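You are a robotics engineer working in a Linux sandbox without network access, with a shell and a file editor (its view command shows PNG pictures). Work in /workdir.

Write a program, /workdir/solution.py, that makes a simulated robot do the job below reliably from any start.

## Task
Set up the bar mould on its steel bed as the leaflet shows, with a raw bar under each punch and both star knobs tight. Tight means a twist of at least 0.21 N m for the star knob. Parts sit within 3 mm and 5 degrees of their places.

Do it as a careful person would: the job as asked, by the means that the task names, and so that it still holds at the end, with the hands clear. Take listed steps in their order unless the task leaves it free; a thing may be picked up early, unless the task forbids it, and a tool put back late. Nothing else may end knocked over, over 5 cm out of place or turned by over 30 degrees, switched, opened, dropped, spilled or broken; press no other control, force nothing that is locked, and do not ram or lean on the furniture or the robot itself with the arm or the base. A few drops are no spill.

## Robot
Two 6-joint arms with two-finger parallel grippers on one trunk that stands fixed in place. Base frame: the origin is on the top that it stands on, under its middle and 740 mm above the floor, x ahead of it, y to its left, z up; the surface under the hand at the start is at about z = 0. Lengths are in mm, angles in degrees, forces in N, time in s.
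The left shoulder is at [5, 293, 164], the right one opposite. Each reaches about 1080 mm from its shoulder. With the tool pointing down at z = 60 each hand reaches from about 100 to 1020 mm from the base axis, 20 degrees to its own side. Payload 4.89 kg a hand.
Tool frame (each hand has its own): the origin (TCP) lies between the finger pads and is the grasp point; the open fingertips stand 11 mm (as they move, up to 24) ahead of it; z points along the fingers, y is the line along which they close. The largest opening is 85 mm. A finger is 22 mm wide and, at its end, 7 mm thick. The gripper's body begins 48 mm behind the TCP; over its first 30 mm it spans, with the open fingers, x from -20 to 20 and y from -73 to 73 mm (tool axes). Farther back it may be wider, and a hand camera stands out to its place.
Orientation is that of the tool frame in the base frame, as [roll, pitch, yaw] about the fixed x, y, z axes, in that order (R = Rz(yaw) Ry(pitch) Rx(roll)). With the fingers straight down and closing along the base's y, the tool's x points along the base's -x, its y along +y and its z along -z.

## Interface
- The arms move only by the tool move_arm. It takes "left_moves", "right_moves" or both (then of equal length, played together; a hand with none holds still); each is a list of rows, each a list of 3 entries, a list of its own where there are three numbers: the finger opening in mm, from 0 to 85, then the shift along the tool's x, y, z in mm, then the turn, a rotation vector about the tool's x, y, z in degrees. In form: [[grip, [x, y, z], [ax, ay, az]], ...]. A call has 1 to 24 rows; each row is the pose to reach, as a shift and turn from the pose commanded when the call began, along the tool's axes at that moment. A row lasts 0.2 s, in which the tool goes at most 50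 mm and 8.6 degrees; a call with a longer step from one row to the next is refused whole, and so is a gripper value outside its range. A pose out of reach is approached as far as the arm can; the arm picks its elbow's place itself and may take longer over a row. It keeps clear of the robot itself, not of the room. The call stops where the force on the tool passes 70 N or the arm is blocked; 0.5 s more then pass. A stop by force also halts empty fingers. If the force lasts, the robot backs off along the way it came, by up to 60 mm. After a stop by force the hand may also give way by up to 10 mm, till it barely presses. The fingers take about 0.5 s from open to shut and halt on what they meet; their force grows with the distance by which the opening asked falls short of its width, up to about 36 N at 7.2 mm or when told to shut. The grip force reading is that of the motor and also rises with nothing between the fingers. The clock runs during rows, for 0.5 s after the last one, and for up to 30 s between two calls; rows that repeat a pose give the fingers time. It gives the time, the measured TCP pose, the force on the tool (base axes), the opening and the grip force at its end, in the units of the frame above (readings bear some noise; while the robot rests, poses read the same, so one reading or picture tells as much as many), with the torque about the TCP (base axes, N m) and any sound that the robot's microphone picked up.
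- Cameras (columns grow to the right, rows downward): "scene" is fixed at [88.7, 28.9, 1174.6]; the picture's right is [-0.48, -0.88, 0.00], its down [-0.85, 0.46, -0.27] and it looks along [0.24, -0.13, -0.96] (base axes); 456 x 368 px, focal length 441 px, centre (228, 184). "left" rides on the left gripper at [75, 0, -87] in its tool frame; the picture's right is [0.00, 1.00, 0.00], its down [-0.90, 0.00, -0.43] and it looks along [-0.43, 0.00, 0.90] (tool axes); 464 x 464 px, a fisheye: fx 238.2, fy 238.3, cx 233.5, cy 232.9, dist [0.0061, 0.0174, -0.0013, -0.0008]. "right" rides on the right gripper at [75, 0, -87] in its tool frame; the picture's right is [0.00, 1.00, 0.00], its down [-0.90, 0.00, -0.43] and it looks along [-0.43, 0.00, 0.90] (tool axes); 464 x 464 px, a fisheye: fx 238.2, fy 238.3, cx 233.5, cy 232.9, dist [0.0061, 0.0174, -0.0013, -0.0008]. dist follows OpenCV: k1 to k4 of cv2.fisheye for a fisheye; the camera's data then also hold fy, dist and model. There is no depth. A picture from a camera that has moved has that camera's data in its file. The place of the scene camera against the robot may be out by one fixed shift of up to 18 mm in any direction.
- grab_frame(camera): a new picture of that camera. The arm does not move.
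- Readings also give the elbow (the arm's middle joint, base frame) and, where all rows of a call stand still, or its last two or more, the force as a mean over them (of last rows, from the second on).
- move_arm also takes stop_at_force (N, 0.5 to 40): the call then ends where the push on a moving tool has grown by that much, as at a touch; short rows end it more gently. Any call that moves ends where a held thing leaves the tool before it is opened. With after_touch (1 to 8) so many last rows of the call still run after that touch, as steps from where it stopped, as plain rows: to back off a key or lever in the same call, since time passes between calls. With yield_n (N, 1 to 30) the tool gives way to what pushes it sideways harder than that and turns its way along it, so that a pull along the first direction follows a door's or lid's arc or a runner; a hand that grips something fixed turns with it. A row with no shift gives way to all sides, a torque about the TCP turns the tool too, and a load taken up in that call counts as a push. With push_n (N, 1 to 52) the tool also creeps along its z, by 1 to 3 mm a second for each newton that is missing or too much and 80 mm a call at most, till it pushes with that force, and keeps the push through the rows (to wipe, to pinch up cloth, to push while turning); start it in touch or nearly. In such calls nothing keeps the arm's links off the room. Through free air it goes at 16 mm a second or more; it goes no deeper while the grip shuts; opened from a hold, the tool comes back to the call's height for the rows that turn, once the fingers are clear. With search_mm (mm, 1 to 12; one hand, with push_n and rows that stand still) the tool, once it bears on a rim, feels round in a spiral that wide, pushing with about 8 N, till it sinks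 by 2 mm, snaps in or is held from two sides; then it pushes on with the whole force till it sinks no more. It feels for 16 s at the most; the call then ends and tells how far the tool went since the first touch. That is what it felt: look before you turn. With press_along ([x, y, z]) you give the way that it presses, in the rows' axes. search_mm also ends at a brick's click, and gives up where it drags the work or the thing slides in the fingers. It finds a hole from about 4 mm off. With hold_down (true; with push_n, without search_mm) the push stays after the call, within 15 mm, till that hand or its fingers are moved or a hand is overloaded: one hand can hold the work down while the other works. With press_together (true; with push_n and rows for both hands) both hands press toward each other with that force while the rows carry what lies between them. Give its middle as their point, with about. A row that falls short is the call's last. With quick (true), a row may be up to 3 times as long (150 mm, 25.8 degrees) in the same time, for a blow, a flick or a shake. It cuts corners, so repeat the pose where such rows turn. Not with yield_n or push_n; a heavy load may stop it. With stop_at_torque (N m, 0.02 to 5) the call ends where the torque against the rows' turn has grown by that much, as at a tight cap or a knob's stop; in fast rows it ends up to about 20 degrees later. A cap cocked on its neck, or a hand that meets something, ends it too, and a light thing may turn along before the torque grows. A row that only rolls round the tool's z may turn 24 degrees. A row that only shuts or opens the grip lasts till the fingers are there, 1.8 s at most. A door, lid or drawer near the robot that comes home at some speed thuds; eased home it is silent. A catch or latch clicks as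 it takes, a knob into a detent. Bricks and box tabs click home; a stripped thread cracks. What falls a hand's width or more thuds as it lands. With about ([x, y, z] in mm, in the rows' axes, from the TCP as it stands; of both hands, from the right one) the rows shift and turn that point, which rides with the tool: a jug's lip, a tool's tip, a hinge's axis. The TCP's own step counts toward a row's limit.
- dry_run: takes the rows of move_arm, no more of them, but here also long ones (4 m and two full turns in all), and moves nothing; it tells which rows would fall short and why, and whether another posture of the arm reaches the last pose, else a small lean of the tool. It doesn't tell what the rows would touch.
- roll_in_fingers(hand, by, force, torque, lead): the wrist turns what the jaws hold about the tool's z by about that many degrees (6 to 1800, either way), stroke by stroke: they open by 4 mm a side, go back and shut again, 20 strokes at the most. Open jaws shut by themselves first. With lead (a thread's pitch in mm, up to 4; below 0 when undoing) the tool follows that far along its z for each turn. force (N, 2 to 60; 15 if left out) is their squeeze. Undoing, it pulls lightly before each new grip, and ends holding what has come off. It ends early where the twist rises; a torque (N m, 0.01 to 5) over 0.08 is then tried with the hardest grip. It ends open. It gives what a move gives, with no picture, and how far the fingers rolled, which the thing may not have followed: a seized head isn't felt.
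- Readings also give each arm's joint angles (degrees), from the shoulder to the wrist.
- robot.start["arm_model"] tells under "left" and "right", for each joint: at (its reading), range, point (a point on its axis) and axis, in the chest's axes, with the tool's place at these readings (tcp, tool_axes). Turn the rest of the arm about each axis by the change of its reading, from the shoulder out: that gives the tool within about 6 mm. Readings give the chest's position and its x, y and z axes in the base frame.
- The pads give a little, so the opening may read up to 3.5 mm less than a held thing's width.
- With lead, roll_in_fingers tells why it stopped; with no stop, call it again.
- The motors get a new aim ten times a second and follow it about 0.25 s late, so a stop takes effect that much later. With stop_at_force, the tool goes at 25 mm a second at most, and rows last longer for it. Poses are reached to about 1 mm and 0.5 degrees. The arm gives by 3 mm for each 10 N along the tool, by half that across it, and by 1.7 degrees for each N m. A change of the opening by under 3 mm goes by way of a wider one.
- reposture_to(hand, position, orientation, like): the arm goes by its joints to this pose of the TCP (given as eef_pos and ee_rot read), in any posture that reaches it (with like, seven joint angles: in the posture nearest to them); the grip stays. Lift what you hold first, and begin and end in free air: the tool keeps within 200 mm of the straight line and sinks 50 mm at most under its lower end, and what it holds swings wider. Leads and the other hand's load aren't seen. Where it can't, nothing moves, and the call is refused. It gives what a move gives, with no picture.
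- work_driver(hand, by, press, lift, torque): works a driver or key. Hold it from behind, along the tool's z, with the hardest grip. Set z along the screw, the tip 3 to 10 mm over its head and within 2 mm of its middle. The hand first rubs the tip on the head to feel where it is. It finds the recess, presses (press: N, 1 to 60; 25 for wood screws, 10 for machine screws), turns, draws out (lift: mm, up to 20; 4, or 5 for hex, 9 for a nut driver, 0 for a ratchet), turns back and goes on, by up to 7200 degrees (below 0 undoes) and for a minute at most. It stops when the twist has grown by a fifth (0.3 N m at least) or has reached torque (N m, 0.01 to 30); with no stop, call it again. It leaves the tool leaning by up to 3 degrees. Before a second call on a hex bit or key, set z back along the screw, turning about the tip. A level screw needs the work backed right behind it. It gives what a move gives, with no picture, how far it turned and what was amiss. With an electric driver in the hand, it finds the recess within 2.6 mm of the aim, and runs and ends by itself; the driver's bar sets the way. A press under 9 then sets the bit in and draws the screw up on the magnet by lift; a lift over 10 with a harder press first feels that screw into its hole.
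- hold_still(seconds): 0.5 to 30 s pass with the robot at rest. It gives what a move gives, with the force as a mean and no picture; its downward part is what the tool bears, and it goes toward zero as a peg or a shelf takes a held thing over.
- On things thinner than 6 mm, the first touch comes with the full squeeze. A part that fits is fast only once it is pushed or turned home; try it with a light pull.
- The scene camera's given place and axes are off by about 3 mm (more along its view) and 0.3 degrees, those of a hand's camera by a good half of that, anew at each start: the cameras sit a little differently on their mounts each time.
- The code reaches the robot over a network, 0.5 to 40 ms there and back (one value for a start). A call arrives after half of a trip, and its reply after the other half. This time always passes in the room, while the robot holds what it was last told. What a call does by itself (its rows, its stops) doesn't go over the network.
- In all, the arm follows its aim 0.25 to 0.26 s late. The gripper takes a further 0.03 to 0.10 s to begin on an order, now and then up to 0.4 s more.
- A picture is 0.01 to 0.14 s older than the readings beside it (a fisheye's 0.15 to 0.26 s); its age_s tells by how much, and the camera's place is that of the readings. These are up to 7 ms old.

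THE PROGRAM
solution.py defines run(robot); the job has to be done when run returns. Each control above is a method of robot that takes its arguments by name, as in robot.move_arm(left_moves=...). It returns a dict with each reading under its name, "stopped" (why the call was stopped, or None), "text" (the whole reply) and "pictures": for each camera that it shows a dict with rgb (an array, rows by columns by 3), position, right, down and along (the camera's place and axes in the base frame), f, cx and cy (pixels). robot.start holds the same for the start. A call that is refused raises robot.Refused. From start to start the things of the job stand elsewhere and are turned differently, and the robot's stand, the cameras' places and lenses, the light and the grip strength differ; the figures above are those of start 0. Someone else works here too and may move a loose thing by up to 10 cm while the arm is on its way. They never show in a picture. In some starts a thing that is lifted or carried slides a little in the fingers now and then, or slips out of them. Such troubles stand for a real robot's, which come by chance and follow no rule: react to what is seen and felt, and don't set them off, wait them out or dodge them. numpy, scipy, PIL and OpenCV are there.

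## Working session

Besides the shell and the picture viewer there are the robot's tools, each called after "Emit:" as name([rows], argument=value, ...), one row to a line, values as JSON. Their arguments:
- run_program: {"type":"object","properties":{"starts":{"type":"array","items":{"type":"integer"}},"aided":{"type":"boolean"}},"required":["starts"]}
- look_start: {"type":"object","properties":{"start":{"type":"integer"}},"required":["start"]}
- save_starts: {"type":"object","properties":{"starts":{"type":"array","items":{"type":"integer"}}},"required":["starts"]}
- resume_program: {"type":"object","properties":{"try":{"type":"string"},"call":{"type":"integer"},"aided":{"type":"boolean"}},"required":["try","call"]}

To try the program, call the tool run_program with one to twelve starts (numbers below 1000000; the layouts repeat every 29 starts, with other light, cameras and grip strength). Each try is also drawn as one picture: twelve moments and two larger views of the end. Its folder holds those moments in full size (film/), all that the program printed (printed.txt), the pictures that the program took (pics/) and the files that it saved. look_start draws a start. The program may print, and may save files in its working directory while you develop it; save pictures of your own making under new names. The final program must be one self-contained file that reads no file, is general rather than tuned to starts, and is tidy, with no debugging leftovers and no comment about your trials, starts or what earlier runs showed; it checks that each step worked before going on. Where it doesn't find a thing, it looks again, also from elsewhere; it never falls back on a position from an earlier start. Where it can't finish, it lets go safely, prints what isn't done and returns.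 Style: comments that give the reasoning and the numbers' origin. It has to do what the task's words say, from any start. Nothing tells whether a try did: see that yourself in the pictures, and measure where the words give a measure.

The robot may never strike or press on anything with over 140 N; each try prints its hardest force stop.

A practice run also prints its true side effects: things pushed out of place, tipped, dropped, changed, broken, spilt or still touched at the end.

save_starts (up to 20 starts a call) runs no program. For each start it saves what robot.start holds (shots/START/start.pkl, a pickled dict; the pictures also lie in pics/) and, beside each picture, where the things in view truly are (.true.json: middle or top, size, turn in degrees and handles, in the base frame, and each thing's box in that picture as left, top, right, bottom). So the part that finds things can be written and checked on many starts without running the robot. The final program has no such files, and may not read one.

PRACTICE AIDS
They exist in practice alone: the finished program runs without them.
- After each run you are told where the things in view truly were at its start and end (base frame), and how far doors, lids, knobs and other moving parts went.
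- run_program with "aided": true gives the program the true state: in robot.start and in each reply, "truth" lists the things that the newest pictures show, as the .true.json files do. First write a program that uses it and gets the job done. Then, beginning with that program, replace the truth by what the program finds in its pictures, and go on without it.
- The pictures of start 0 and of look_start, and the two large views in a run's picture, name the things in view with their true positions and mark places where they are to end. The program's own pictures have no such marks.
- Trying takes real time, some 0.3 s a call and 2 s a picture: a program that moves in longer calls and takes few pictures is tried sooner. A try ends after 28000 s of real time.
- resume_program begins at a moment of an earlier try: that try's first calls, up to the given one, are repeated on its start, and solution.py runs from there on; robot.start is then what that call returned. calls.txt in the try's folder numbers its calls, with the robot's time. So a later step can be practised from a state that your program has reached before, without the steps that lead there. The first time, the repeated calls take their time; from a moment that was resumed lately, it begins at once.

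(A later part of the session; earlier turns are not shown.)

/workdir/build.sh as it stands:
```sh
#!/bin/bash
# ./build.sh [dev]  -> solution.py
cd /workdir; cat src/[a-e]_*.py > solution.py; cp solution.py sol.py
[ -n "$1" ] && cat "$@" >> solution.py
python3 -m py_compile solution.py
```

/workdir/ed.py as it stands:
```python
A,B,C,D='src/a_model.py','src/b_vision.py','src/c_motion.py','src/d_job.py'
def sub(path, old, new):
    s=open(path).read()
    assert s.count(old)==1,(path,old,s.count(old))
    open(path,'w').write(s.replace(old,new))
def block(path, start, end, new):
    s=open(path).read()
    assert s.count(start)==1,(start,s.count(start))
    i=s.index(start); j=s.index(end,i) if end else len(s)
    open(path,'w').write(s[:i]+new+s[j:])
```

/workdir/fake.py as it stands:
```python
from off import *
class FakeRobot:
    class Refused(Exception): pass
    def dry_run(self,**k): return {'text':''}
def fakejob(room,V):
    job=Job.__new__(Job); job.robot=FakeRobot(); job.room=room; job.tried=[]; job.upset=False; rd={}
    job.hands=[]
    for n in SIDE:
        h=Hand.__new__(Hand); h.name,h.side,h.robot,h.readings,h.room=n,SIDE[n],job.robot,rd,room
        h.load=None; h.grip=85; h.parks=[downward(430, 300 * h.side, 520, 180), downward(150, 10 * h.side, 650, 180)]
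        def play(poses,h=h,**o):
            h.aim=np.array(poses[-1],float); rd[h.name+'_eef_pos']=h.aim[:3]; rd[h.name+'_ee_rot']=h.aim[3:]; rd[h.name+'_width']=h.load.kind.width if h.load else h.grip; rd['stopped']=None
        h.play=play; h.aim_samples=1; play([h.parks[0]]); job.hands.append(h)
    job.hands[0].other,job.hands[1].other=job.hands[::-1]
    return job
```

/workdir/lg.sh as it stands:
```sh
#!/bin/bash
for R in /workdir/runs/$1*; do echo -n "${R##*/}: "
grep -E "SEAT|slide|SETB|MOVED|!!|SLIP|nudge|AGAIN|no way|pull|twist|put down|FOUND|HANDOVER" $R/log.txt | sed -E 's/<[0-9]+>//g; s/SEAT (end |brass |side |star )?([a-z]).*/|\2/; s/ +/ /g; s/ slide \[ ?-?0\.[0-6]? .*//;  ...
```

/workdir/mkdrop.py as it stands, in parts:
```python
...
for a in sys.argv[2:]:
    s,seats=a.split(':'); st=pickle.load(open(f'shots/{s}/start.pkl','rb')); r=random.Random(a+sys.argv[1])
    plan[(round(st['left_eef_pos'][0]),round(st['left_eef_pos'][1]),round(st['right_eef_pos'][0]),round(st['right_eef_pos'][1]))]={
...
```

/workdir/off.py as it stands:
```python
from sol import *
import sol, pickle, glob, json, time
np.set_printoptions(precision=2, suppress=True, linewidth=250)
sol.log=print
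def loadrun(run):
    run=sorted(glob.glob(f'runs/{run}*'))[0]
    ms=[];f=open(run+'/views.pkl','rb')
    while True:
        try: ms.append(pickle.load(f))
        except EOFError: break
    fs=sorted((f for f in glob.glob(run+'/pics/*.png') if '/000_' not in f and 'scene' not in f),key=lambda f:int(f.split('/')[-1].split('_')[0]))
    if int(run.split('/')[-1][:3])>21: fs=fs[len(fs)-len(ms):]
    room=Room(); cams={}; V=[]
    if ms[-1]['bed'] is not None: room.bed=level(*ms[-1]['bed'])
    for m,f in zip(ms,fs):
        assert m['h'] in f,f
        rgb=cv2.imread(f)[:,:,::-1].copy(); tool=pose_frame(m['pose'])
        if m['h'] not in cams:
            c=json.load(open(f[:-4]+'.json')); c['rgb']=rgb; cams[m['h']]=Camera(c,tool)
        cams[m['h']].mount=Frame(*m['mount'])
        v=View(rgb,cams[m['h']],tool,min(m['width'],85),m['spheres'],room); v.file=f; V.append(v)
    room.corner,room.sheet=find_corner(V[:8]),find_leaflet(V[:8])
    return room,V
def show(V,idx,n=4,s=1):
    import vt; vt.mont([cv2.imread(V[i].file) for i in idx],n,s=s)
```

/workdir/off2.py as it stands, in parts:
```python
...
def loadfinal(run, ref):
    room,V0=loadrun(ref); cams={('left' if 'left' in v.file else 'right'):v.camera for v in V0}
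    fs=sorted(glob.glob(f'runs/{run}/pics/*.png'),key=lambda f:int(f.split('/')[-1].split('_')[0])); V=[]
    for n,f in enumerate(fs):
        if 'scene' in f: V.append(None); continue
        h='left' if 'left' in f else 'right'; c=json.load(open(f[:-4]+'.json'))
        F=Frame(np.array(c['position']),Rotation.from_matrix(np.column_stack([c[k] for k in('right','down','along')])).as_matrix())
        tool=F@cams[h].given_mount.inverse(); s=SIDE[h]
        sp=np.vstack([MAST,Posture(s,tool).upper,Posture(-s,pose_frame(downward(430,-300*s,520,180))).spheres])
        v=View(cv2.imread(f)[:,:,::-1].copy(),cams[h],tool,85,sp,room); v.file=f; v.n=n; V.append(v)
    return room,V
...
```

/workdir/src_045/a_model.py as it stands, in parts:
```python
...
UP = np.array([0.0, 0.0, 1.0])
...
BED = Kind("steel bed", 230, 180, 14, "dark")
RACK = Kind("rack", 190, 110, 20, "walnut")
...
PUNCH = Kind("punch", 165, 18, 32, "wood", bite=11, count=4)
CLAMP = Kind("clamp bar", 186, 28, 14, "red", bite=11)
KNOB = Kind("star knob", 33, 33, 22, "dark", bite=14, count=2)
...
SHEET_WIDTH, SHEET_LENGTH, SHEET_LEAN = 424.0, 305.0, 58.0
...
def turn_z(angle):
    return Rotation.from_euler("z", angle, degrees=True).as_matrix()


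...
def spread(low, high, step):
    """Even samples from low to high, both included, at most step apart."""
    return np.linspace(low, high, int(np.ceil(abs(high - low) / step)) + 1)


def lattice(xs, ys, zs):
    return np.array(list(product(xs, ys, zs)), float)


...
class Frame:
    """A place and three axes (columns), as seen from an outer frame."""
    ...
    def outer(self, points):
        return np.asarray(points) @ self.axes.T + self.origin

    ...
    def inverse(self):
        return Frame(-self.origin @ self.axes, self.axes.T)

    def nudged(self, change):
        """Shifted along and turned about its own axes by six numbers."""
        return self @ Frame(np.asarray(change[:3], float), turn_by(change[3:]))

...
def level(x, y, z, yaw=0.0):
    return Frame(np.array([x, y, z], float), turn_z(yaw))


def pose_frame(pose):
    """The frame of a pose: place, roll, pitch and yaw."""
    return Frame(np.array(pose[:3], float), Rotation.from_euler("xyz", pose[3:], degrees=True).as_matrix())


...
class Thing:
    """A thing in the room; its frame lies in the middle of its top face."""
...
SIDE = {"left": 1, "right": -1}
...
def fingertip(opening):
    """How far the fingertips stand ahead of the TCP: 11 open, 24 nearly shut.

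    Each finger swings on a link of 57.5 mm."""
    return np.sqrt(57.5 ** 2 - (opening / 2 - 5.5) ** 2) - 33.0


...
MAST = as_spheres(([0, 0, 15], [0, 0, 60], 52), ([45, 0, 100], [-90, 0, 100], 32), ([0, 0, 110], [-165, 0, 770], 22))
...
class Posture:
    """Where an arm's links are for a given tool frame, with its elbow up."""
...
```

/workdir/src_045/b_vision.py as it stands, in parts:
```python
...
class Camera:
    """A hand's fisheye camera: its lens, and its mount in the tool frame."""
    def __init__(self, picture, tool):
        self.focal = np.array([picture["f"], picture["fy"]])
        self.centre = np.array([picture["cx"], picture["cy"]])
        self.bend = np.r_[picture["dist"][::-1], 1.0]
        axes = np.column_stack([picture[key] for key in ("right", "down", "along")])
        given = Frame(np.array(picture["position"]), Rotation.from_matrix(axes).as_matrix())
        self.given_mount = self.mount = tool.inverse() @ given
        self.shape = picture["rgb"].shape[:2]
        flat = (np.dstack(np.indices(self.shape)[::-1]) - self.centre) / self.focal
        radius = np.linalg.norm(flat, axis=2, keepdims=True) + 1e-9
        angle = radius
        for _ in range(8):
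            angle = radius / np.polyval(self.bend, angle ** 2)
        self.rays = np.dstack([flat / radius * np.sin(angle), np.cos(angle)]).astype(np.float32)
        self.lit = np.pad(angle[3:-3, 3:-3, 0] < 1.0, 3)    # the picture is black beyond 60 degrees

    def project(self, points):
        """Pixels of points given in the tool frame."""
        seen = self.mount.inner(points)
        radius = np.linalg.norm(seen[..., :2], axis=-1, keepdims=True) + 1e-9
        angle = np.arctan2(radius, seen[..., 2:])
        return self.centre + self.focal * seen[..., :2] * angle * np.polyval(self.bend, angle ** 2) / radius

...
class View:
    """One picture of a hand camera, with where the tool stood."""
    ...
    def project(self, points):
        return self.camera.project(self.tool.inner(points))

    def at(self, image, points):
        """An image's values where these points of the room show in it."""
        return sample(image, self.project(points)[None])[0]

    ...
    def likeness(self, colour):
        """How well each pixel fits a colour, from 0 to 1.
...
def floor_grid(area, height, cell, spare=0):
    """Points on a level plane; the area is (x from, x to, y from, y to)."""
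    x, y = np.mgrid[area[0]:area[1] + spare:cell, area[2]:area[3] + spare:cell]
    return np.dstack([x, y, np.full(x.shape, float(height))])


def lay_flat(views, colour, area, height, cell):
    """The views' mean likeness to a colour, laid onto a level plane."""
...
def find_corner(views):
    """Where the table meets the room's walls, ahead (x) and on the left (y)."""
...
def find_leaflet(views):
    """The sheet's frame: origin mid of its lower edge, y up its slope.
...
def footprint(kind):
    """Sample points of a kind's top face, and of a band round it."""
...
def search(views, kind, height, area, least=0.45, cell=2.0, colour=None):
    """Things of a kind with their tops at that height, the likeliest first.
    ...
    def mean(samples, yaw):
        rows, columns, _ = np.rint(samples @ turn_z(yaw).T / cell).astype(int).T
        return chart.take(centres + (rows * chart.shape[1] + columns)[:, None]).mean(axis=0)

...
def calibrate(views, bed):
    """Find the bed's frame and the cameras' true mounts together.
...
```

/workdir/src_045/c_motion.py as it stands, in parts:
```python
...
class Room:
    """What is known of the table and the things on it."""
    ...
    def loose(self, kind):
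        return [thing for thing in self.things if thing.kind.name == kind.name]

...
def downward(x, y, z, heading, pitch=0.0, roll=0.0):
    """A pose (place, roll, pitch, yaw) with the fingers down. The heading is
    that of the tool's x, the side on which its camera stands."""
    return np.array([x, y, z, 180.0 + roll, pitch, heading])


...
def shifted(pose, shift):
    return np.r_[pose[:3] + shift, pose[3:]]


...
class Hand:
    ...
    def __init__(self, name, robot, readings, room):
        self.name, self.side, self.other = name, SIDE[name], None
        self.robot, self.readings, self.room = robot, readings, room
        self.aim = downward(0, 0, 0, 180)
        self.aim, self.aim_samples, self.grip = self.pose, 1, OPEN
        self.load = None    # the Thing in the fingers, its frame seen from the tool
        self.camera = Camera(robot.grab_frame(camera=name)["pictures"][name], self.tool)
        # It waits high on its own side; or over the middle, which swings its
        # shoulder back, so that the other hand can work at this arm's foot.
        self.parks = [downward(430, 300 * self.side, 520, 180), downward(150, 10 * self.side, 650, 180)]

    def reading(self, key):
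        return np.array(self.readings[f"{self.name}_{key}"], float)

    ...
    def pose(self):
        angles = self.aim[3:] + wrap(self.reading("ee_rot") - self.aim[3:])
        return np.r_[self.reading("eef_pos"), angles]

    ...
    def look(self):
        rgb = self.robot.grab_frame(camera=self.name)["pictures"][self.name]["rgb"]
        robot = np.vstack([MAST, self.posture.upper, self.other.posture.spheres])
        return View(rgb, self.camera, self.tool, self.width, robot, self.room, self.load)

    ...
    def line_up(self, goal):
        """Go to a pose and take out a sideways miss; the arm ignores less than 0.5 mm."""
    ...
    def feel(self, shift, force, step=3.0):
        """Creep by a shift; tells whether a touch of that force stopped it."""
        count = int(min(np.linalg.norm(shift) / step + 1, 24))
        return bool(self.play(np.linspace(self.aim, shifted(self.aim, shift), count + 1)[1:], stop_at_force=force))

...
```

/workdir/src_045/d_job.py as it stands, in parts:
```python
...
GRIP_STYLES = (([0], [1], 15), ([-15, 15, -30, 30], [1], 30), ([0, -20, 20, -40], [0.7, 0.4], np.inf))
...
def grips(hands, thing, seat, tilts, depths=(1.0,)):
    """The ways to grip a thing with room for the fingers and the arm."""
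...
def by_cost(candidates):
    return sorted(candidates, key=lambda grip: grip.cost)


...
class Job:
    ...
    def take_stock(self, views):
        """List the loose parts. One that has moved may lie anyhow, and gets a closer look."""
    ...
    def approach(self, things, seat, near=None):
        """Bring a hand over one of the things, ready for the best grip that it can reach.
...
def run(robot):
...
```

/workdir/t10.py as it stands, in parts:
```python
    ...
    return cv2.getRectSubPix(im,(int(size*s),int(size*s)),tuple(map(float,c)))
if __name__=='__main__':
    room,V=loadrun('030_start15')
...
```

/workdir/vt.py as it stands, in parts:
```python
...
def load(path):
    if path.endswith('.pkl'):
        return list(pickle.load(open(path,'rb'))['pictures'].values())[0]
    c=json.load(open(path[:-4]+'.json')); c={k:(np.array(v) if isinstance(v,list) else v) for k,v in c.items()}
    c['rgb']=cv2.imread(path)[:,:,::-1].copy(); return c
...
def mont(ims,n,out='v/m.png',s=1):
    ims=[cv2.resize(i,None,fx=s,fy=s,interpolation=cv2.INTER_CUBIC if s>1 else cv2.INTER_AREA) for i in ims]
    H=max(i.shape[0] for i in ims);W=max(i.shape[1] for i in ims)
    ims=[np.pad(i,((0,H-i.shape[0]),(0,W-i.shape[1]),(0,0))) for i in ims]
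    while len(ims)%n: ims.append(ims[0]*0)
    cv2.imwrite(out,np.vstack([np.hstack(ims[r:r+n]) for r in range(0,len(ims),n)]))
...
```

```bash
cd /workdir && cat > own.py <<'EOF'
from fake import *
def loadown(run):
    s=run.split('start')[1]; st=pickle.load(open(f'shots/{s}/start.pkl','rb')); room=Room()
    cams={h:Camera(st['pictures'][h],pose_frame(np.r_[st[h+'_eef_pos'],st[h+'_ee_rot']])) for h in SIDE}
    fs=sorted(glob.glob(f'runs/{run}/pics/*.png'),key=lambda f:int(f.split('/')[-1].split('_')[0])); V=[]
    for n,f in enumerate(fs):
        if 'scene' in f: V.append(None); continue
        h='left' if 'left' in f else 'right'; c=json.load(open(f[:-4]+'.json'))
        F=Frame(np.array(c['position']),Rotation.from_matrix(np.column_stack([c[k] for k in('right','down','along')])).as_matrix())
        tool=F@cams[h].given_mount.inverse(); s=SIDE[h]
        sp=np.vstack([MAST,Posture(s,tool).upper,Posture(-s,pose_frame(downward(430,-300*s,520,180))).spheres])
        v=View.__new__(Lazy); v.camera,v.tool,v.opening,v.load,v.spheres,v.room=cams[h],tool,85,None,sp,room; v.file=f; v.n=n; v.h=h; V.append(v)
    first=next(n for n,v in enumerate(V) if v and dist(v.tool.origin,(570,290,310))<6)
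    W=V[first:first+8]
    room.corner,room.sheet=find_corner(W),find_leaflet(W)
    room.bed=search(W,BED,BED.height,room.area,cell=3)[0].frame
    close=[v for v in V[first+8:first+16] if abs(v.tool.origin[2]-159)<3]
    room.bed=calibrate(W+close,room.bed)
    return room,V
class Lazy(View):
    @cached_property
    def rgb(self): return cv2.imread(self.file)[:,:,::-1].astype(np.float32)+4
def P(t): return (t.kind.name,t.kind.width,*t.frame.origin.round(1).tolist(),*Rotation.from_matrix(t.frame.axes).as_euler('xyz',degrees=True).round().tolist(),round(float(t.score),2))
def where(V,a,b=None): print(' '.join(f"{v.n}{v.h[0]}{tuple(v.tool.origin.round().astype(int).tolist())}".replace(' ','') for v in V[a:b] if v))
EOF
cat > t21.py <<'EOF'
from own import *
room,V=loadown('045_start86'); print(room.bed.origin,room.bed.yaw,room.sheet.origin,room.sheet.yaw,room.corner)
where(V,85,125)
job=fakejob(room,V); job.find_strays=lambda *a:None
job.take_stock(V[5:13])
for s in room.seats[:14]: s.filled=s.checked=True
room.things=[t for t in room.things if t.kind in (RACK,CLAMP,KNOB) or dist(t.frame.origin[:2],(539,-127))<20]
print([P(t) for t in room.things])
t=room.loose(PUNCH)[0]
for tilts,depths,lim in GRIP_STYLES:
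    g=by_cost(grips(job.hands,t,room.seats[14],tilts,depths)); print(len(g),[(x.hand.name,x.pose().round().tolist(),round(x.cost,1)) for x in g[:4]])
print(job.approach([t],room.seats[14])[0].pose())
EOF
OMP_NUM_THREADS=1 timeout 300 python3 t21.py; head -1 runs/030_start28/log.txt | cut -c40-; grep -E "grip .*\[ ?5[34]..* -1[0-9][0-9]\." runs/030_start28/log.txt; tail -n 330 runs/045_start86/calls.txt | awk '{print $4}' | uniq -c | tr '\n' ' ' | tr -s ' ' | cut -c1-900
```

```text
[407.72 -68.14  14.  ] 93.10273174457252 [542.02 -11.69   0.  ] -99.0 [762 546]
85r(406,-27,158) 86r(396,-53,107) 87r(407,-27,158) 88r(521,-324,121) 89r(521,-323,45) 90r(406,-28,160) 91r(442,-50,107) 92r(406,-27,159) 93l(555,275,310) 94l(465,64,310) 95l(274,105,271) 96l(354,285,300) 97r(555,-275,309) 98r(464,-64,310) 99r(275,-106,270) 100r(357,-286,300) 101r(546,-74,150) 102r(542,-174,149) 103r(530,-181,150) 104r(535,-81,150) 105l(539,260,310) 106l(449,49,309) 107l(260,90,271) 108l(340,270,301) 109r(539,-260,310) 110r(449,-50,309) 111r(260,-90,269) 112r(339,-270,300) 113l(259,459,200) 114l(330,200,200) 115l(330,0,200) 116r(620,-380,198) 117r(421,-460,199) 118r(260,-460,199) 119r(160,-201,200) 120r(329,-201,200) 121r(329,0,200) 122r(547,-72,150) 123r(541,-171,150) 124r(530,-181,150)
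stock rack [(428, 210, 20, 168, 0.53)]
stock end block [(148, 196, 29, 133, 0.55), (145, 39, 29, 53, 0.53)]
stock brass divider [(430, 207, 38, 79, 0.65), (393, 214, 38, 79, 0.59), (356, 222, 38, 79, 0.57)]
stock side wall [(505, 191, 37, 79, 0.72), (290, 203, 29, 96, 0.66)]
stock raw bar [(394, -360, 11, 90, 0.7), (234, -346, 11, 87, 0.67), (165, -259, 11, 114, 0.63), (285, -314, 11, 93, 0.63)]
stock punch [(521, -339, 31, 93, 0.82), (446, -355, 31, 86, 0.81), (601, -387, 32, 121, 0.8)]
stock clamp bar [(270, -100, 14, 89, 0.79)]
stock star knob [(102, -97, 22, -28, 0.84), (239, 151, 22, 7, 0.82)]
[('rack', 110, 428.0, 210.0, 20.0, 0.0, 0.0, 168.0, 0.53), ('clamp bar', 28, 270.9, -100.3, 14.0, 0.0, 0.0, 89.0, 0.79), ('star knob', 33, 102.9, -97.6, 22.0, -0.0, 0.0, -28.0, 0.84), ('star knob', 33, 239.4, 151.9, 22.0, 0.0, 0.0, 7.0, 0.82)]
12><13><14><15>bed [408.53 -68.26  14.  ] 93.06 [0.9  0.92 0.92 0.91 0.94 0.91 0.84 0.9 ] sheet [570.   -52.05   0.  ] -88.50 [762 546]
  grip right [15.   -0.   13.39] [ 539.53 -112.14   45.39  180.     -0.    267.07] 30 517.40
 1 grab_frame 1 move_arm 1 grab_frame 1 move_arm 1 grab_frame 1 move_arm 1 grab_frame 1 move_arm 1 dry_run 1 move_arm 1 grab_frame 1 dry_run 1 move_arm 1 grab_frame 1 dry_run 2 move_arm 1 grab_frame 1 dry_run 1 move_arm 1 dry_run 1 move_arm 1 grab_frame 1 dry_run 1 move_arm 1 grab_frame 1 dry_run 1 move_arm 1 grab_frame 1 dry_run 2 move_arm 1 grab_frame 1 dry_run 1 move_arm 1 grab_frame 1 dry_run 2 move_arm 1 grab_frame 1 dry_run 1 move_arm 1 dry_run 1 move_arm 1 grab_frame 1 dry_run 1 move_arm 1 grab_frame 1 dry_run 2 move_arm 1 grab_frame 1 dry_run 1 move_arm 1 grab_frame 1 dry_run 3 move_arm 1 grab_frame 1 move_arm 1 grab_frame 1 move_arm 1 grab_frame 1 move_arm 1 grab_frame 2 move_arm 1 grab_frame 1 move_arm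 1 grab_frame 1 move_arm 1 grab_frame 1 move_arm 1 grab_frame 1 move_arm 1 dry_run 1 move_arm 1 grab_frame 1 dry_run 1 move_arm 1 grab_frame 1 dry_run 2 move_arm 1 grab_frame 1 drTraceback (most recent call last):
  File "/workdir/t21.py", line 9, in <module>
    t=room.loose(PUNCH)[0]
      ~~~~~~~~~~~~~~~~~^^^
IndexError: list index out of range
```

```bash
cd /workdir && python3 -c "
import json
for c in ('scene','left'):
    t=json.load(open(f'shots/86/pics/000_{c}.true.json')); t=t if isinstance(t,list) else t.get('things',t); print(sorted({x['name'] for x in t}))
"; ls shots | sort -n | tr '\n' ' '; cat > t22.py <<'EOF'
from own import *
import vt
room,V=loadown('045_start86'); room.sheet=None; room.corner=Room().corner
W=V[5:13]
area=(400,860,-500,500)
ims=[cv2.cvtColor((255*lay_flat(W,c,area,0,4)).astype(np.uint8),cv2.COLOR_GRAY2BGR)[::-1,::-1] for c in('table','steel')]
ims=[cv2.resize(i,None,fx=2,fy=2) for i in ims]
vt.mont([np.vstack(ims),cv2.imread(W[1].file),cv2.imread(W[5].file)],3)
EOF
OMP_NUM_THREADS=1 timeout 300 python3 t22.py
```

```text
['brass divider', 'raw paste bar', 'slotted end block', 'steel mould bed', 'thick side wall', 'wooden punch']
['brass divider', 'raw paste bar', 'slotted end block', 'steel mould bed', 'thick side wall', 'wooden punch']
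0 1 2 3 4 5 6 7 8 9 10 11 12 13 14 15 16 17 18 19 20 21 22 23 24 25 26 27 28 78 81 82 86 87 88 89 90 
```

View /workdir/v/m.png

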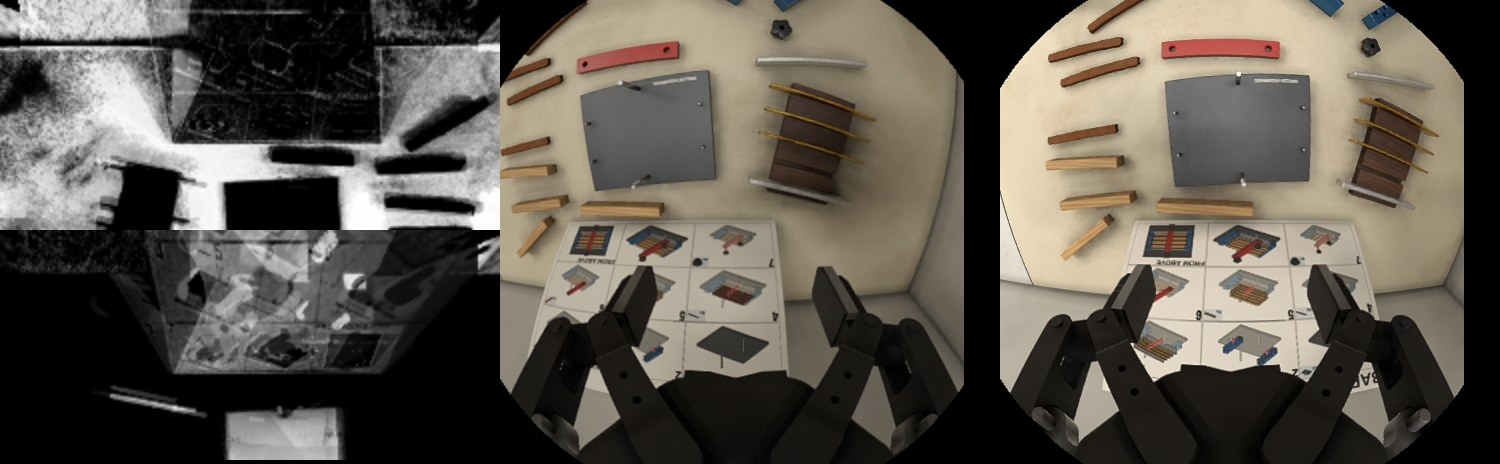

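```bash
cd /workdir && cat > t23.py <<'EOF'
from own import *
import os
out={}
for run in sorted(glob.glob('runs/*')):
    name=run[5:]; s=int(name.split('start')[1])
    if int(name[:3])<7 or name.startswith('044'): continue
    ss=s if os.path.exists(f'shots/{s}') else s%29
    st=pickle.load(open(f'shots/{ss}/start.pkl','rb')); room=Room()
    fs=sorted((f for f in glob.glob(run+'/pics/*.png') if '/000_' not in f and 'scene' not in f),key=lambda f:int(f.split('/')[-1].split('_')[0]))
    if int(name[:3])>21: fs=fs[2:] if len(fs)>2 and 'right' in fs[1] else fs
    if len(fs)<8: continue
    W=[]
    for i,f in enumerate(fs[:8]):
        x,y,z,p=((570, 290, 310, 0), (480, 80, 310, 0), (290, 120, 270, -30), (370, 300, 300, -20))[i%4]; sd=1 if i<4 else -1
        tool=pose_frame(downward(x,y*sd,z,180,p)); c=json.load(open(f[:-4]+'.json')); c['rgb']=cv2.imread(f)[:,:,::-1]
        cam=Camera(c,tool)
        if dist(cam.mount.origin,(75,0,-87))>30: W=None;break
        sp=np.vstack([MAST,Posture(sd,tool).upper,Posture(-sd,pose_frame(downward(430,-300*sd,520,180))).spheres])
        W.append(View(c['rgb'],cam,tool,85,sp,room))
    if W is None: continue
    area=(400,860,-500,500)
    old=find_leaflet(W)
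    out[name]=dict(s=s,table=lay_flat(W,'table',area,0,4),steel=lay_flat(W,'steel',area,0,4),old=old and (*old.origin[:2].round(),round(old.yaw+90,1)),corner=find_corner(W),fs=fs[:8])
pickle.dump(out,open('leaf.pkl','wb')); print(len(out))
EOF
OMP_NUM_THREADS=1 timeout 550 python3 t23.py
cat > t24.py <<'EOF'
from own import *
D=pickle.load(open('leaf.pkl','rb'))
def fl(paper):
    area, cell = (400, 860, -500, 500), 4
    half, depths = SHEET_WIDTH / 2, spread(0, 40, cell)
    parts = ((1.0, lattice(depths, spread(-half, half, cell), [0])),
             (-0.7, lattice((-12, -8, -4), spread(-half, half, cell), [0])),
             (-0.3, lattice(depths[:4], (-half - 12, -half - 8, half + 8, half + 12), [0])))
    yaws, middle, scores = np.arange(-9, 9.1, 1.5), 64, []
    for yaw in yaws:
        mask = np.zeros((2 * middle + 1,) * 2, np.float32)
        for weight, points in parts:
            rows, columns, _ = np.rint(points @ turn_z(yaw).T / cell).astype(int).T + middle
            np.add.at(mask, (rows, columns), weight / len(points))
        scores.append(cv2.filter2D(paper, -1, mask, borderType=cv2.BORDER_CONSTANT))
    turn, *place = np.unravel_index(np.argmax(scores), np.shape(scores))
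    g=floor_grid(area, 0, cell); p=g[tuple(place)]
    far=(abs(g[...,0]-p[0])>20)|(abs(g[...,1]-p[1])>20)
    return int(p[0]-2),int(p[1]),float(yaws[turn]),round(float(np.max(scores)),2),round(float(np.max(scores,axis=0)[far].max()),2)
for L in range(29):
    R=[d for d in D.values() if d['s']%29==L]
    o=np.array([d['old'] for d in R],float); n=np.array([fl(d['steel']-0.5*d['table']) for d in R]); c=np.array([d['corner'] for d in R])
    print(L,len({d['s'] for d in R}),'old',np.median(o,0),np.ptp(o,axis=0),'new',np.median(n[:,:3],0),np.ptp(n[:,:3],axis=0),n[:,3].min(),(n[:,3]-n[:,4]).min().round(2),'corner',np.ptp(c,axis=0))
EOF
OMP_NUM_THREADS=1 timeout 300 python3 t24.py | tr -s ' '
```

```text
112
0 3 old [566. -52. 0.] [0. 0. 0.] new [566. -56. 0.] [0. 0. 0.] 0.79 0.1 corner [0 9]
1 3 old [570. -48. 0.] [4. 0. 0.] new [570. -48. 0.] [4. 4. 0.] 0.66 0.04 corner [3 3]
2 3 old [510. -10. 0.] [0. 4. 1.5] new [510. -4. 0.] [ 0. 12. 1.5] 0.68 0.07 corner [3 3]
3 2 old [562. -8. 0.] [4. 4. 0.] new [562. 4. 0.] [0. 0. 0.] 0.69 0.07 corner [0 6]
4 2 old [566. 32. 0.] [0. 4. 0.] new [566. 44. 0.] [0. 4. 0.] 0.7 0.05 corner [0 6]
5 1 old [566. 0. 0.] [0. 4. 0.] new [566. -8. 0.] [0. 4. 0.] 0.7 0.08 corner [0 3]
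6 2 old [558. 12. 0.] [0. 4. 1.5] new [558. 28. 0.] [0. 4. 0.] 0.74 0.07 corner [3 0]
7 2 old [568. 32. 0.] [4. 0. 0.] new [568. 44. 0.] [4. 4. 0.] 0.72 0.04 corner [6 6]
8 2 old [546. -2. 3.75] [0. 4. 1.5] new [546. 12. 3.75] [0. 8. 1.5] 0.65 0.06 corner [3 3]
9 2 old [566. -52. 0.] [4. 0. 0.] new [570. -56. 0.] [4. 0. 0.] 0.74 0.08 corner [3 3]
10 3 old [ 522. -116. 1.5] [0. 0. 0.] new [ 522. -104. 1.5] [4. 0. 0.] 0.54 0.05 corner [3 3]
11 3 old [518. -40. 1.5] [ 0. 12. 1.5] new [518. -32. 1.5] [0. 8. 1.5] 0.7 0.08 corner [0 0]
12 3 old [570. -56. 1.5] [0. 4. 1.5] new [570. -56. 0.] [0. 8. 0.] 0.75 0.04 corner [0 3]
13 3 old [570. 36. 0.] [4. 4. 0.] new [570. 44. 0.] [0. 4. 1.5] 0.54 0.08 corner [6 3]
14 3 old [574. -48. 0.] [0. 4. 0.] new [574. -56. 0.] [0. 4. 0.] 0.84 0.1 corner [3 3]
15 3 old [570. -52. 0.] [0. 4. 0.] new [570. -56. 0.] [0. 0. 0.] 0.76 0.07 corner [6 6]
16 3 old [562. 72. -1.5] [0. 0. 0.] new [562. 76. -1.5] [0. 0. 0.] 0.77 0.08 corner [3 3]
17 3 old [514. 4. 0.] [0. 0. 1.5] new [514. 4. 1.5] [0. 4. 1.5] 0.78 0.05 corner [0 3]
18 3 old [570. -40. 1.5] [0. 0. 1.5] new [570. -44. 0.] [4. 4. 0.] 0.76 0.07 corner [3 0]
19 3 old [570. -4. 0.] [0. 4. 1.5] new [570. 4. 0.] [0. 4. 1.5] 0.76 0.07 corner [0 3]
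20 3 old [ 570. -124. 0.] [0. 4. 0.] new [ 570. -114. 0.] [0. 4. 0.] 0.72 0.03 corner [3 6]
21 3 old [538. 32. -1.5] [4. 0. 0.] new [538. 40. -1.5] [0. 8. 0.] 0.51 0.02 corner [0 6]
22 3 old [566. -52. 0.] [4. 4. 1.5] new [566. -52. 0.] [4. 4. 0.] 0.75 0.06 corner [3 3]
23 3 old [566. 0. 1.5] [4. 4. 1.5] new [570. -4. 0.] [4. 8. 0.] 0.73 0.03 corner [6 0]
24 3 old [566. 0. 0.] [ 4. 20. 0.] new [566. 0. 0.] [ 4. 12. 0.] 0.71 0.04 corner [6 3]
25 3 old [570. 28. -1.5] [4. 4. 0.] new [570. 36. -1.5] [0. 4. 0.] 0.7 0.07 corner [3 6]
26 2 old [566. 32. 0.] [4. 4. 0.] new [566. 44. 0.] [4. 8. 0.] 0.69 0.04 corner [3 9]
27 3 old [566. -52. 0.] [ 0. 20. 0.] new [566. -56. 0.] [0. 4. 0.] 0.77 0.08 corner [3 3]
28 2 old [556. -32. -3.75] [28. 40. 10.5] new [568. -56. 0.] [4. 0. 0.] 0.54 0.08 corner [0 0]
```

```bash
cd /workdir && cat > /tmp/e2.py <<'EOF'
from ed import *
block(B,'def find_leaflet(views):','def footprint(kind):','''def find_leaflet(views):
    """The sheet's frame: origin mid of its lower edge, y up its slope.

    On the table's plane it is a patch of grey paper with none in front of it. Its
    sides lean back with it, so the views agree on those only in its own plane."""
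    area, cell, half = (400, 860, -500, 500), 4, SHEET_WIDTH / 2
    paper = lay_flat(views, "steel", area, 0, cell) - 0.5 * lay_flat(views, "table", area, 0, cell)
    parts = ((1.0, lattice(spread(0, 40, cell), spread(-half, half, cell), [0])),
             (-0.7, lattice((-12, -8, -4), spread(-half, half, cell), [0])),
             (-0.3, lattice((0, 4, 8, 12), (-half - 12, -half - 8, half + 8, half + 12), [0])))
    yaws, middle, scores = np.arange(-9, 9.1, 1.5), 64, []
    for yaw in yaws:
        mask = np.zeros((2 * middle + 1,) * 2, np.float32)
        for weight, points in parts:
            rows, columns, _ = np.rint(points @ turn_z(yaw).T / cell).astype(int).T + middle
            np.add.at(mask, (rows, columns), weight / len(points))
        scores.append(cv2.filter2D(paper, -1, mask, borderType=cv2.BORDER_CONSTANT))
    turn, *place = np.unravel_index(np.argmax(scores), np.shape(scores))
    sheet = level(*floor_grid(area, 0, cell)[tuple(place)], yaws[turn] - 90).nudged([0, -2, 0, SHEET_LEAN, 0, 0])
    charts = [view.clear * (view.likeness("steel") - view.likeness("table")) for view in views]

    def strips(shift, out):
        points = sheet.outer(lattice(shift + np.r_[-out, out], spread(0, SHEET_LENGTH / 3, cell), [0]))
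        return sum(view.at(chart, points).mean() for view, chart in zip(views, charts))

    rim = np.array([2, 5, 8])    # the print leaves a white margin
    shift = max(range(-30, 31, 2), key=lambda shift: strips(shift, half - rim) - strips(shift, half + rim))
    return sheet @ level(shift, 0, 0) if np.max(scores) > 0.3 else None


''')
EOF
PYTHONPATH=. python3 /tmp/e2.py && ./build.sh && sed -i "s/pickle.dump(out,open('leaf.pkl'/pickle.dump(out,open('leaf2.pkl'/; s/table=lay_flat(W,'table',area,0,4),steel=lay_flat(W,'steel',area,0,4),//" t23.py && OMP_NUM_THREADS=1 timeout 550 python3 t23.py && python3 - <<'EOF' | tr -s ' '
import pickle,numpy as np
A=pickle.load(open('leaf.pkl','rb'));B=pickle.load(open('leaf2.pkl','rb'))
for L in range(29):
    o=np.array([d['old'] for d in A.values() if d['s']%29==L],float); n=np.array([d['old'] for d in B.values() if d['s']%29==L],float)
    print(L,np.median(o,0)[1],'new',np.median(n,0),np.ptp(n,axis=0),end=' | ' if L%2==0 else '\n')
EOF
```

```text
112
0 -52.0 new [566. -56. 0.] [0. 4. 0.] | 1 -48.0 new [570. -57. 0.] [4. 4. 0.]
2 -10.0 new [510. -2. 0.] [0. 2. 1.5] | 3 -8.0 new [562. 2. 0.] [0. 0. 0.]
4 32.0 new [566. 42. 0.] [0. 8. 0.] | 5 0.0 new [566. -6. 0.] [0. 0. 0.]
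6 12.0 new [558. 28. 0.] [0. 0. 0.] | 7 32.0 new [568. 42. 0.] [4. 4. 0.]
8 -2.0 new [546. 12. 3.75] [0. 8. 1.5] | 9 -52.0 new [570. -58. 0.] [4. 2. 0.]
10 -116.0 new [ 522. -114. 1.5] [4. 4. 0.] | 11 -40.0 new [518. -34. 1.5] [0. 6. 1.5]
12 -56.0 new [570. -62. 0.] [0. 0. 0.] | 13 36.0 new [570. 44. 0.] [0. 2. 1.5]
14 -48.0 new [574. -54. 0.] [0. 2. 0.] | 15 -52.0 new [570. -58. 0.] [0. 2. 0.]
16 72.0 new [562. 78. -1.5] [0. 2. 0.] | 17 4.0 new [514. 12. 1.5] [0. 6. 1.5]
18 -40.0 new [570. -48. 0.] [4. 2. 0.] | 19 -4.0 new [570. 6. 0.] [0. 2. 1.5]
20 -124.0 new [ 570. -124. 0.] [0. 2. 0.] | 21 32.0 new [538. 42. -1.5] [0. 2. 0.]
22 -52.0 new [566. -58. 0.] [4. 2. 0.] | 23 0.0 new [570. -8. 0.] [4. 4. 0.]
24 0.0 new [566. -8. 0.] [4. 6. 0.] | 25 28.0 new [570. 38. -1.5] [0. 2. 0.]
26 32.0 new [566. 42. 0.] [4. 4. 0.] | 27 -52.0 new [566. -56. 0.] [0. 2. 0.]
28 -32.0 new [568. -58. 0.] [4. 0. 0.] | 
```

```bash
cd /workdir && cat > t25.py <<'EOF'
from own import *
import sys
room,V=loadown(sys.argv[1]); print(room.bed.origin,room.bed.yaw); where(V,int(sys.argv[2]),int(sys.argv[3]))
EOF
OMP_NUM_THREADS=1 timeout 300 python3 t25.py 045_start82 100 150; OMP_NUM_THREADS=1 timeout 300 python3 t25.py 045_start90 104 175
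```

```text
[395.44   3.23  14.  ] 90.59865139827544
100l(435,4,158) 101l(301,205,111) 102l(301,206,36) 103l(387,43,158) 104l(320,3,135) 105l(360,-14,158) 106r(105,-182,114) 107r(105,-182,40) 108r(355,-1,159) 109r(470,4,141) 110l(555,273,312) 111l(465,64,311) 112l(275,105,269) 113l(355,285,300) 114r(554,-275,311) 115r(463,-65,310) 116r(276,-106,269) 117r(355,-286,301) 118l(396,43,159) 119l(436,4,159) 120l(396,-38,159) 121l(356,2,159) 122l(472,4,183) 123l(540,260,310) 124l(450,49,309) 125l(261,89,271) 126l(340,270,299) 127r(541,-261,310) 128r(449,-49,310) 129r(261,-90,271) 130r(339,-270,300) 131l(619,380,200) 132l(419,460,200) 133l(259,461,200) 134l(329,200,199) 135l(330,0,199) 136r(620,-380,200) 137r(419,-460,200) 138r(260,-460,200) 139r(160,-199,200) 140r(330,-200,200) 141r(330,1,200) 142l(395,44,159) 143l(435,3,158) 144l(395,-37,159) 145l(355,3,159) 146l(570,290,310) 147l(480,81,310) 148l(290,120,269) 149l(370,300,300)
[384.15 -60.7   14.  ] 88.59807028589901
104r(308,-58,136) 105r(377,-99,158) 106r(210,167,111) 107r(209,168,35) 108l(555,274,311) 109l(465,65,311) 110l(276,106,270) 111l(354,284,300) 112r(555,-274,311) 113r(465,-66,309) 114r(276,-105,270) 115r(355,-286,301) 116l(386,-21,159) 117l(423,-63,159) 118l(382,-101,159) 119l(344,-60,159) 120r(228,183,110) 121r(231,185,38) 122l(540,259,310) 123l(449,50,311) 124l(260,89,269) 125l(340,271,300) 126r(540,-259,308) 127r(449,-49,309) 128r(258,-90,272) 129r(339,-271,298) 130l(260,460,200) 131l(331,201,199) 132l(331,1,199) 133r(620,-381,199) 134r(421,-459,201) 135r(260,-460,199) 136r(159,-200,199) 137r(330,-200,201) 138r(331,0,201) 139l(385,-21,157) 140l(423,-63,158) 141l(382,-101,159) 142l(344,-59,159) 143l(571,290,310) 144l(482,80,309) 145l(290,119,271) 146l(372,299,298) 147r(571,-290,309) 148r(480,-80,310) 149r(290,-120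,270) 150r(370,-301,299) 151l(260,462,199) 152l(330,200,199) 153l(330,1,199) 154r(620,-382,199) 155r(419,-460,200) 156r(259,-459,199) 157r(160,-200,201) 158r(330,-199,201) 159r(331,0,200) 160r(229,181,111) 161r(230,182,38) 162l(555,276,310) 163l(465,65,309) 164l(276,104,268) 165l(356,283,300) 166r(556,-274,310) 167r(464,-66,309) 168r(276,-104,270) 169r(357,-286,299) 170l(261,459,200) 171l(330,200,199) 172l(330,0,199) 173r(619,-380,202) 174r(423,-460,202)
```

```bash
cd /workdir && cat > zoom.py <<'EOF'
from own import *
import vt,sys
def crop(v,p,r=45,s=300):
    im=cv2.imread(v.file); u=v.project(np.array([p],float))[0]
    c=cv2.resize(cv2.getRectSubPix(im,(2*r,2*r),tuple(map(float,u))),(s,s),interpolation=cv2.INTER_CUBIC)
    c=(255*(c/255.)**0.7).astype(np.uint8); cv2.putText(c,str(v.n),(5,20),0,0.6,(0,255,255),2); return c
if __name__=='__main__':
    room,V=loadown('045_start82'); ims=[crop(V[i],(470,4,95),70) for i in (109,118,119,120,122)]
    room,V=loadown('045_start90'); ims+=[crop(V[106],(210,167,15)),crop(V[110],(226,184,15),25),crop(V[120],(226,184,15)),crop(V[121],(226,184,15),70),crop(V[160],(226,184,15))]
    vt.mont(ims,5)
EOF
OMP_NUM_THREADS=1 timeout 300 python3 zoom.py; grep -n "" runs/045_start82/calls.txt | awk '$4=="grab_frame"{n++} n>=107 && n<=108' | awk '{printf "%s %s %s; ", $1,$2,$4}' ; echo; awk '$4=="grab_frame"{n++} n>=119 && n<=120' runs/045_start82/calls.txt | awk '{printf "%s %s %s; ", $1,$2,$4}';  echo; awk '$4=="grab_frame"{n++} n>=105 && n<=105' runs/045_start90/calls.txt | awk '{printf "%s %s %s; ", $1,$2,$4}'
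```

```text
633:633 833.7 grab_frame; 634:634 834.8 move_arm; 635:635 836.3 move_arm; 636:636 837.2 move_arm; 637:637 838.7 move_arm; 638:638 839.6 move_arm; 639:639 840.5 move_arm; 640:640 841.9 move_arm; 641:641 842.8 move_arm; 642:642 843.7 move_arm; 643:643 844.6 move_arm; 644:644 846.1 move_arm; 645:645 847.0 move_arm; 646:646 847.9 move_arm; 647:647 849.4 move_arm; 648:648 850.3 move_arm; 649:649 851.2 move_arm; 650:650 852.5 move_arm; 651:651 853.6 move_arm; 652:652 853.7 dry_run; 653:653 858.0 move_arm; 654:654 862.4 move_arm; 655:655 864.1 move_arm; 656:656 865.4 move_arm; 657:657 867.9 move_arm; 658:658 867.9 grab_frame; 659:659 870.2 move_arm; 
686 906.7 grab_frame; 687 913.7 move_arm; 688 913.8 dry_run; 689 918.1 move_arm; 690 922.4 move_arm; 691 926.7 move_arm; 692 926.7 grab_frame; 693 929.0 dry_run; 694 931.4 move_arm; 695 932.7 move_arm; 696 933.6 move_arm; 697 934.5 move_arm; 698 935.4 move_arm; 699 936.9 move_arm; 700 937.8 move_arm; 701 939.6 move_arm; 702 940.9 move_arm; 703 941.8 move_arm; 704 941.9 dry_run; 705 946.4 move_arm; 706 947.7 move_arm; 707 950.2 move_arm; 
679 916.0 grab_frame; 680 918.2 move_arm; 681 918.3 dry_run; 682 920.3 move_arm; 683 920.4 dry_run; 684 924.3 move_arm; 685 928.3 move_arm; 686 930.0 move_arm; 687 931.7 move_arm; 688 934.3 move_arm; 
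```

View /workdir/v/m.png

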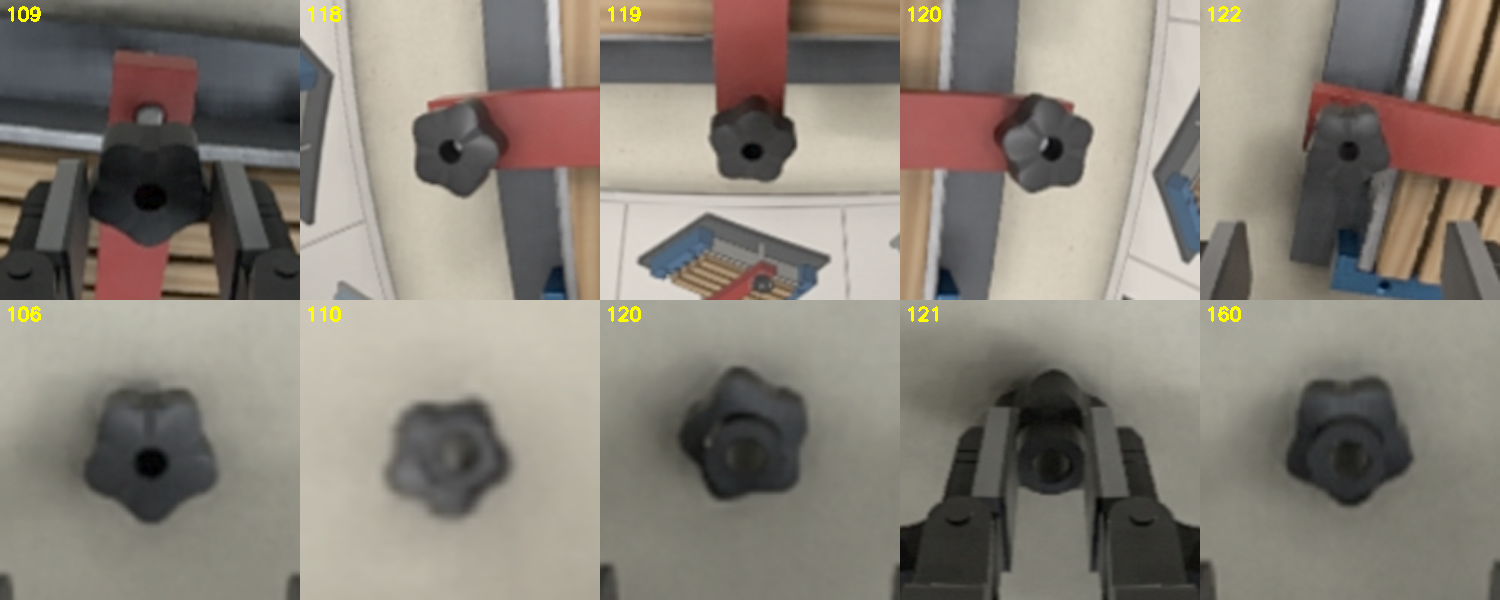

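```bash
cd /workdir && cat kd.py | head -40; ./lg.sh 04[012] | cut -c1-400; cat > mkres2.py <<'EOF'
"""python3 mkres2.py RUN NFILLED -> res.py: prelude that rebuilds the Job's knowledge"""
from own import *
import sys
sol.log=lambda *a:None
room,V=loadown(sys.argv[1]); job=fakejob(room,V); job.find_strays=lambda *a:None; job.take_stock(V[5:13])
things=[(t.kind.name,*t.frame.origin.tolist(),float(t.frame.yaw)) for t in room.things if t.kind is RACK]
F=lambda f:f'Frame(np.array({f.origin.tolist()}),np.array({f.axes.tolist()}))'
open('res.py','w').write(f'''
def known(robot):
    job=Job(robot); room=job.room; job.calibrated=True
    room.bed={F(room.bed)}; room.sheet={F(room.sheet)}; room.corner=np.array({room.corner.tolist()})
    room.things=[Thing(RACK,level(*t[1:])) for t in {things}]
    job.hands[0].camera.mount={F(V[5].camera.mount)}; job.hands[1].camera.mount={F(V[9].camera.mount)}
    for s in room.seats[:{sys.argv[2]}]: s.filled=s.checked=True
    return job
''')
EOF
OMP_NUM_THREADS=1 timeout 200 python3 mkres2.py 045_start82 17; cp res.py res82.py; OMP_NUM_THREADS=1 timeout 200 python3 mkres2.py 045_start90 17; cp res.py res90.py
cat > x2.py <<'EOF'
def run(robot):
    job=known(robot); h=job.hands[1]; h.grip=0.0; seat=job.room.seats[17]
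    print(h.pose,h.width,h.reading('force'), (job.room.bed@seat.frame).origin, seat.travel, fingertip(33))
    home=h.aim.copy(); home[2]=(job.room.bed@seat.frame).origin[2]+fingertip(33)-14
    for aside in ((0, 0), (0, 0), (1, 0), (-1, 0), (0, 0.8), (0, -0.8)):
        h.line_up(shifted(home,job.room.bed.axes@[*aside,seat.travel+5])); print('lined',h.pose-home,h.width,h.reading('force'))
        h.feel((home[2]-h.aim[2]-2)*UP,7,step=2.5); print('felt',h.pose-home,h.width,h.reading('force'),h.readings['stopped'][:70]); h.look()
EOF
./build.sh dev.py res82.py x2.py; grep -h -B3 -A1 "pull" runs/036_start53/log.txt | grep -v "stop " | cut -c1-150; grep -h -A3 "grip" runs/036_start53/log.txt | grep closed | tail -2
```

```text
_ins=Job.insert
class Quit(Exception): pass
def _i(self,hand,seat):
    self.drops=getattr(self,'drops',{16:2,17:1}); i=self.room.seats.index(seat)
    if self.drops.get(i):
        self.drops[i]-=1; rng=np.random.default_rng(int(hand.readings['clock']*10))
        self.watch_bed(hand,hand.aim[5]); p=rng.uniform([-105,-80,0],[105,80,0]); g=hand.aim.copy(); g[:2]=self.room.bed.outer(p)[:2]
        hand.travel(g); hand.let_go(); log('  DROP',p,g[:3]); hand.look(); raise Setback('forced drop')
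    return _ins(self,hand,seat)
Job.insert=_i
PATIENCE=6
040_start74: |b|b|d|d|d|w|w nudge 1|r|r|r|r|p SLIP 46 -> [ 444. -190. 120.] 2.30 stopped in row 8 ( ! punch slipped out of the fingers FOUND 18 [ 444. -204. 32.] False|p|p|p|p|c|k p-8.5|k p-7.7|t t14 0.11 0.28 t14 0.13 0.18 t3 0.41 0.41 t14 0.25 0.41 t3 0.42 0.42 t5 0.39 0.39SEAT DONE 1216.10 1797
040_start77: |b|b|d|d|d|w -2.4|w|r|r|r|r|p|p|p|p|c|k p-9.6|k p-12.3|t t14 0.06 0.06 t14 0.06 0.19 t14 0.26 0.40 t5 0.42 0.42 t4 0.45 0.45 t4 0.39 0.39SEAT DONE 1150.00 1731
041_start0:  SLIP forced [226. -66. 120.] !! 113.40 ['heard: thud'] SLIP 35 -> [309. 131. 107.] 2.00 stopped in row 8 (
041_start1:  SLIP forced [302. -29. 135.] !! 115.70 ['heard: thud'] SLIP forced [248. 112. 121.]
041_start2:  SLIP forced [332. 79. 146.] SLIP forced [ 108. -216. 118.]
041_start3:  SLIP forced [131. -7. 106.] SLIP forced [244. 110. 123.]
041_start4:  SLIP forced [193. -55. 81.] SLIP forced [322. 167. 130.] !! 144.50 ['heard: thud']
041_start5: 
042_start1: |b|b|d|d|d|w 1.4|w|r|r|r 1.|r|p|p|p|p|c ! clamp bar needs another grip putdown|c|k !! 792.90 ['heard: thud']SETBACK forced drop|kSETBACK no star knob was found within reach|kSETBACK no star knob was found within reach|k
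  File "solution.py", line 1515, in close_on
    kind, place, astray = TOPPLED[kind], place - (kind.width - kind.height) * UP, kind is not RAW
                          ~~~~~~~^^^^^^
KeyError: Kind(name='star knob', length=33, width=33, height=22, colour='dark', bite=14, count=2)
042_start2: |b|b nan SLIP 83 -> [331. -68. 70.] 1.30  ! end block slipped out of the fingers FOUND 24 [390. -67. 44.] False|b|d|d -2.6|d|w 1.2|w 1.|r|r|r -1.8|r|p|p|p|p -1.|c|k !! 823.70 ['heard: thud']SETBACK forced drop|kSETBACK forced drop|k putdown p-9.6|kSETBACK no star knob was found within reach|k SLIP 41 -> [491. 77. 114.] 2.10  ! star knob slipped out of the fingers|k ! fingers missed the
042_start6: |b|b|d|d|d|w|w|r|r|r|r -3.4|p|p|p|p|c|kSETBACK forced drop|k ! fingers missed the star knob|k ! fingers missed the star knob|k ! fingers missed the star knob|kSETBACK forced drop|k putdown p-12.|kSETBACK no star knob was found within reach|k ! fingers missed the star knob|k ! fingers missed the star knob|k ! fingers missed the star knob|kSETBACK no star knob was found within reach|k ! 
042_start9: |b|b -1.6|d 1.|d 0.8|d 0.8|w|w|r|r|r -1.2|r|p -1.2|p|p ! fingers met something beside the punch FOUND 18 [ 510. -366. 32.] False FOUND 18 [ 539. -340. 32.] False|p|p|c|k !! 856.90 ['heard: thud']SETBACK forced drop|kSETBACK forced drop|k p-8.4|kSETBACK forced drop|k ! fingers missed the star knob|k ! star knob did not go in putdown|k ! star knob did not go in putdown|k ! star knob did 
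  insert 7.40 True
  screw 288.00 288.00 [  -0.4   -0.6   -1.2   -0.     0.3 -287.9] [-0.1  0.  -0.3] [-0.01 -0.02 -0.02] 33.00
  pull [  3.3  -2.9 -12.5]
  screw -288.00 -288.00 [ -0.7  -1.2   0.8  -0.    0.2 288.4] [ 0.2  0.9 -0.2] [0.01 0.04 0.  ] 45.10
--
  insert 8.60 True
  screw 288.00 288.00 [  -0.5   -0.6   -1.8    0.2    0.3 -288.1] [-4.3 -2.7  1.5] [-0.05 -0.02  0.  ] 32.70
  pull [-1.9 -1.8 -8.3]
  screw -288.00 -288.00 [  0.4  -0.5  -0.4   0.1   0.1 288.2] [-0.4  0.6 -0.3] [ 0.   -0.01 -0.02] 45.70
  closed 33.00 31.9 [ 0.39 -0.39  0.46  0.   -0.1  -0.25]
  closed 32.70 31.6 [-0.17 -0.15  0.36 -0.   -0.   -0.16]
```

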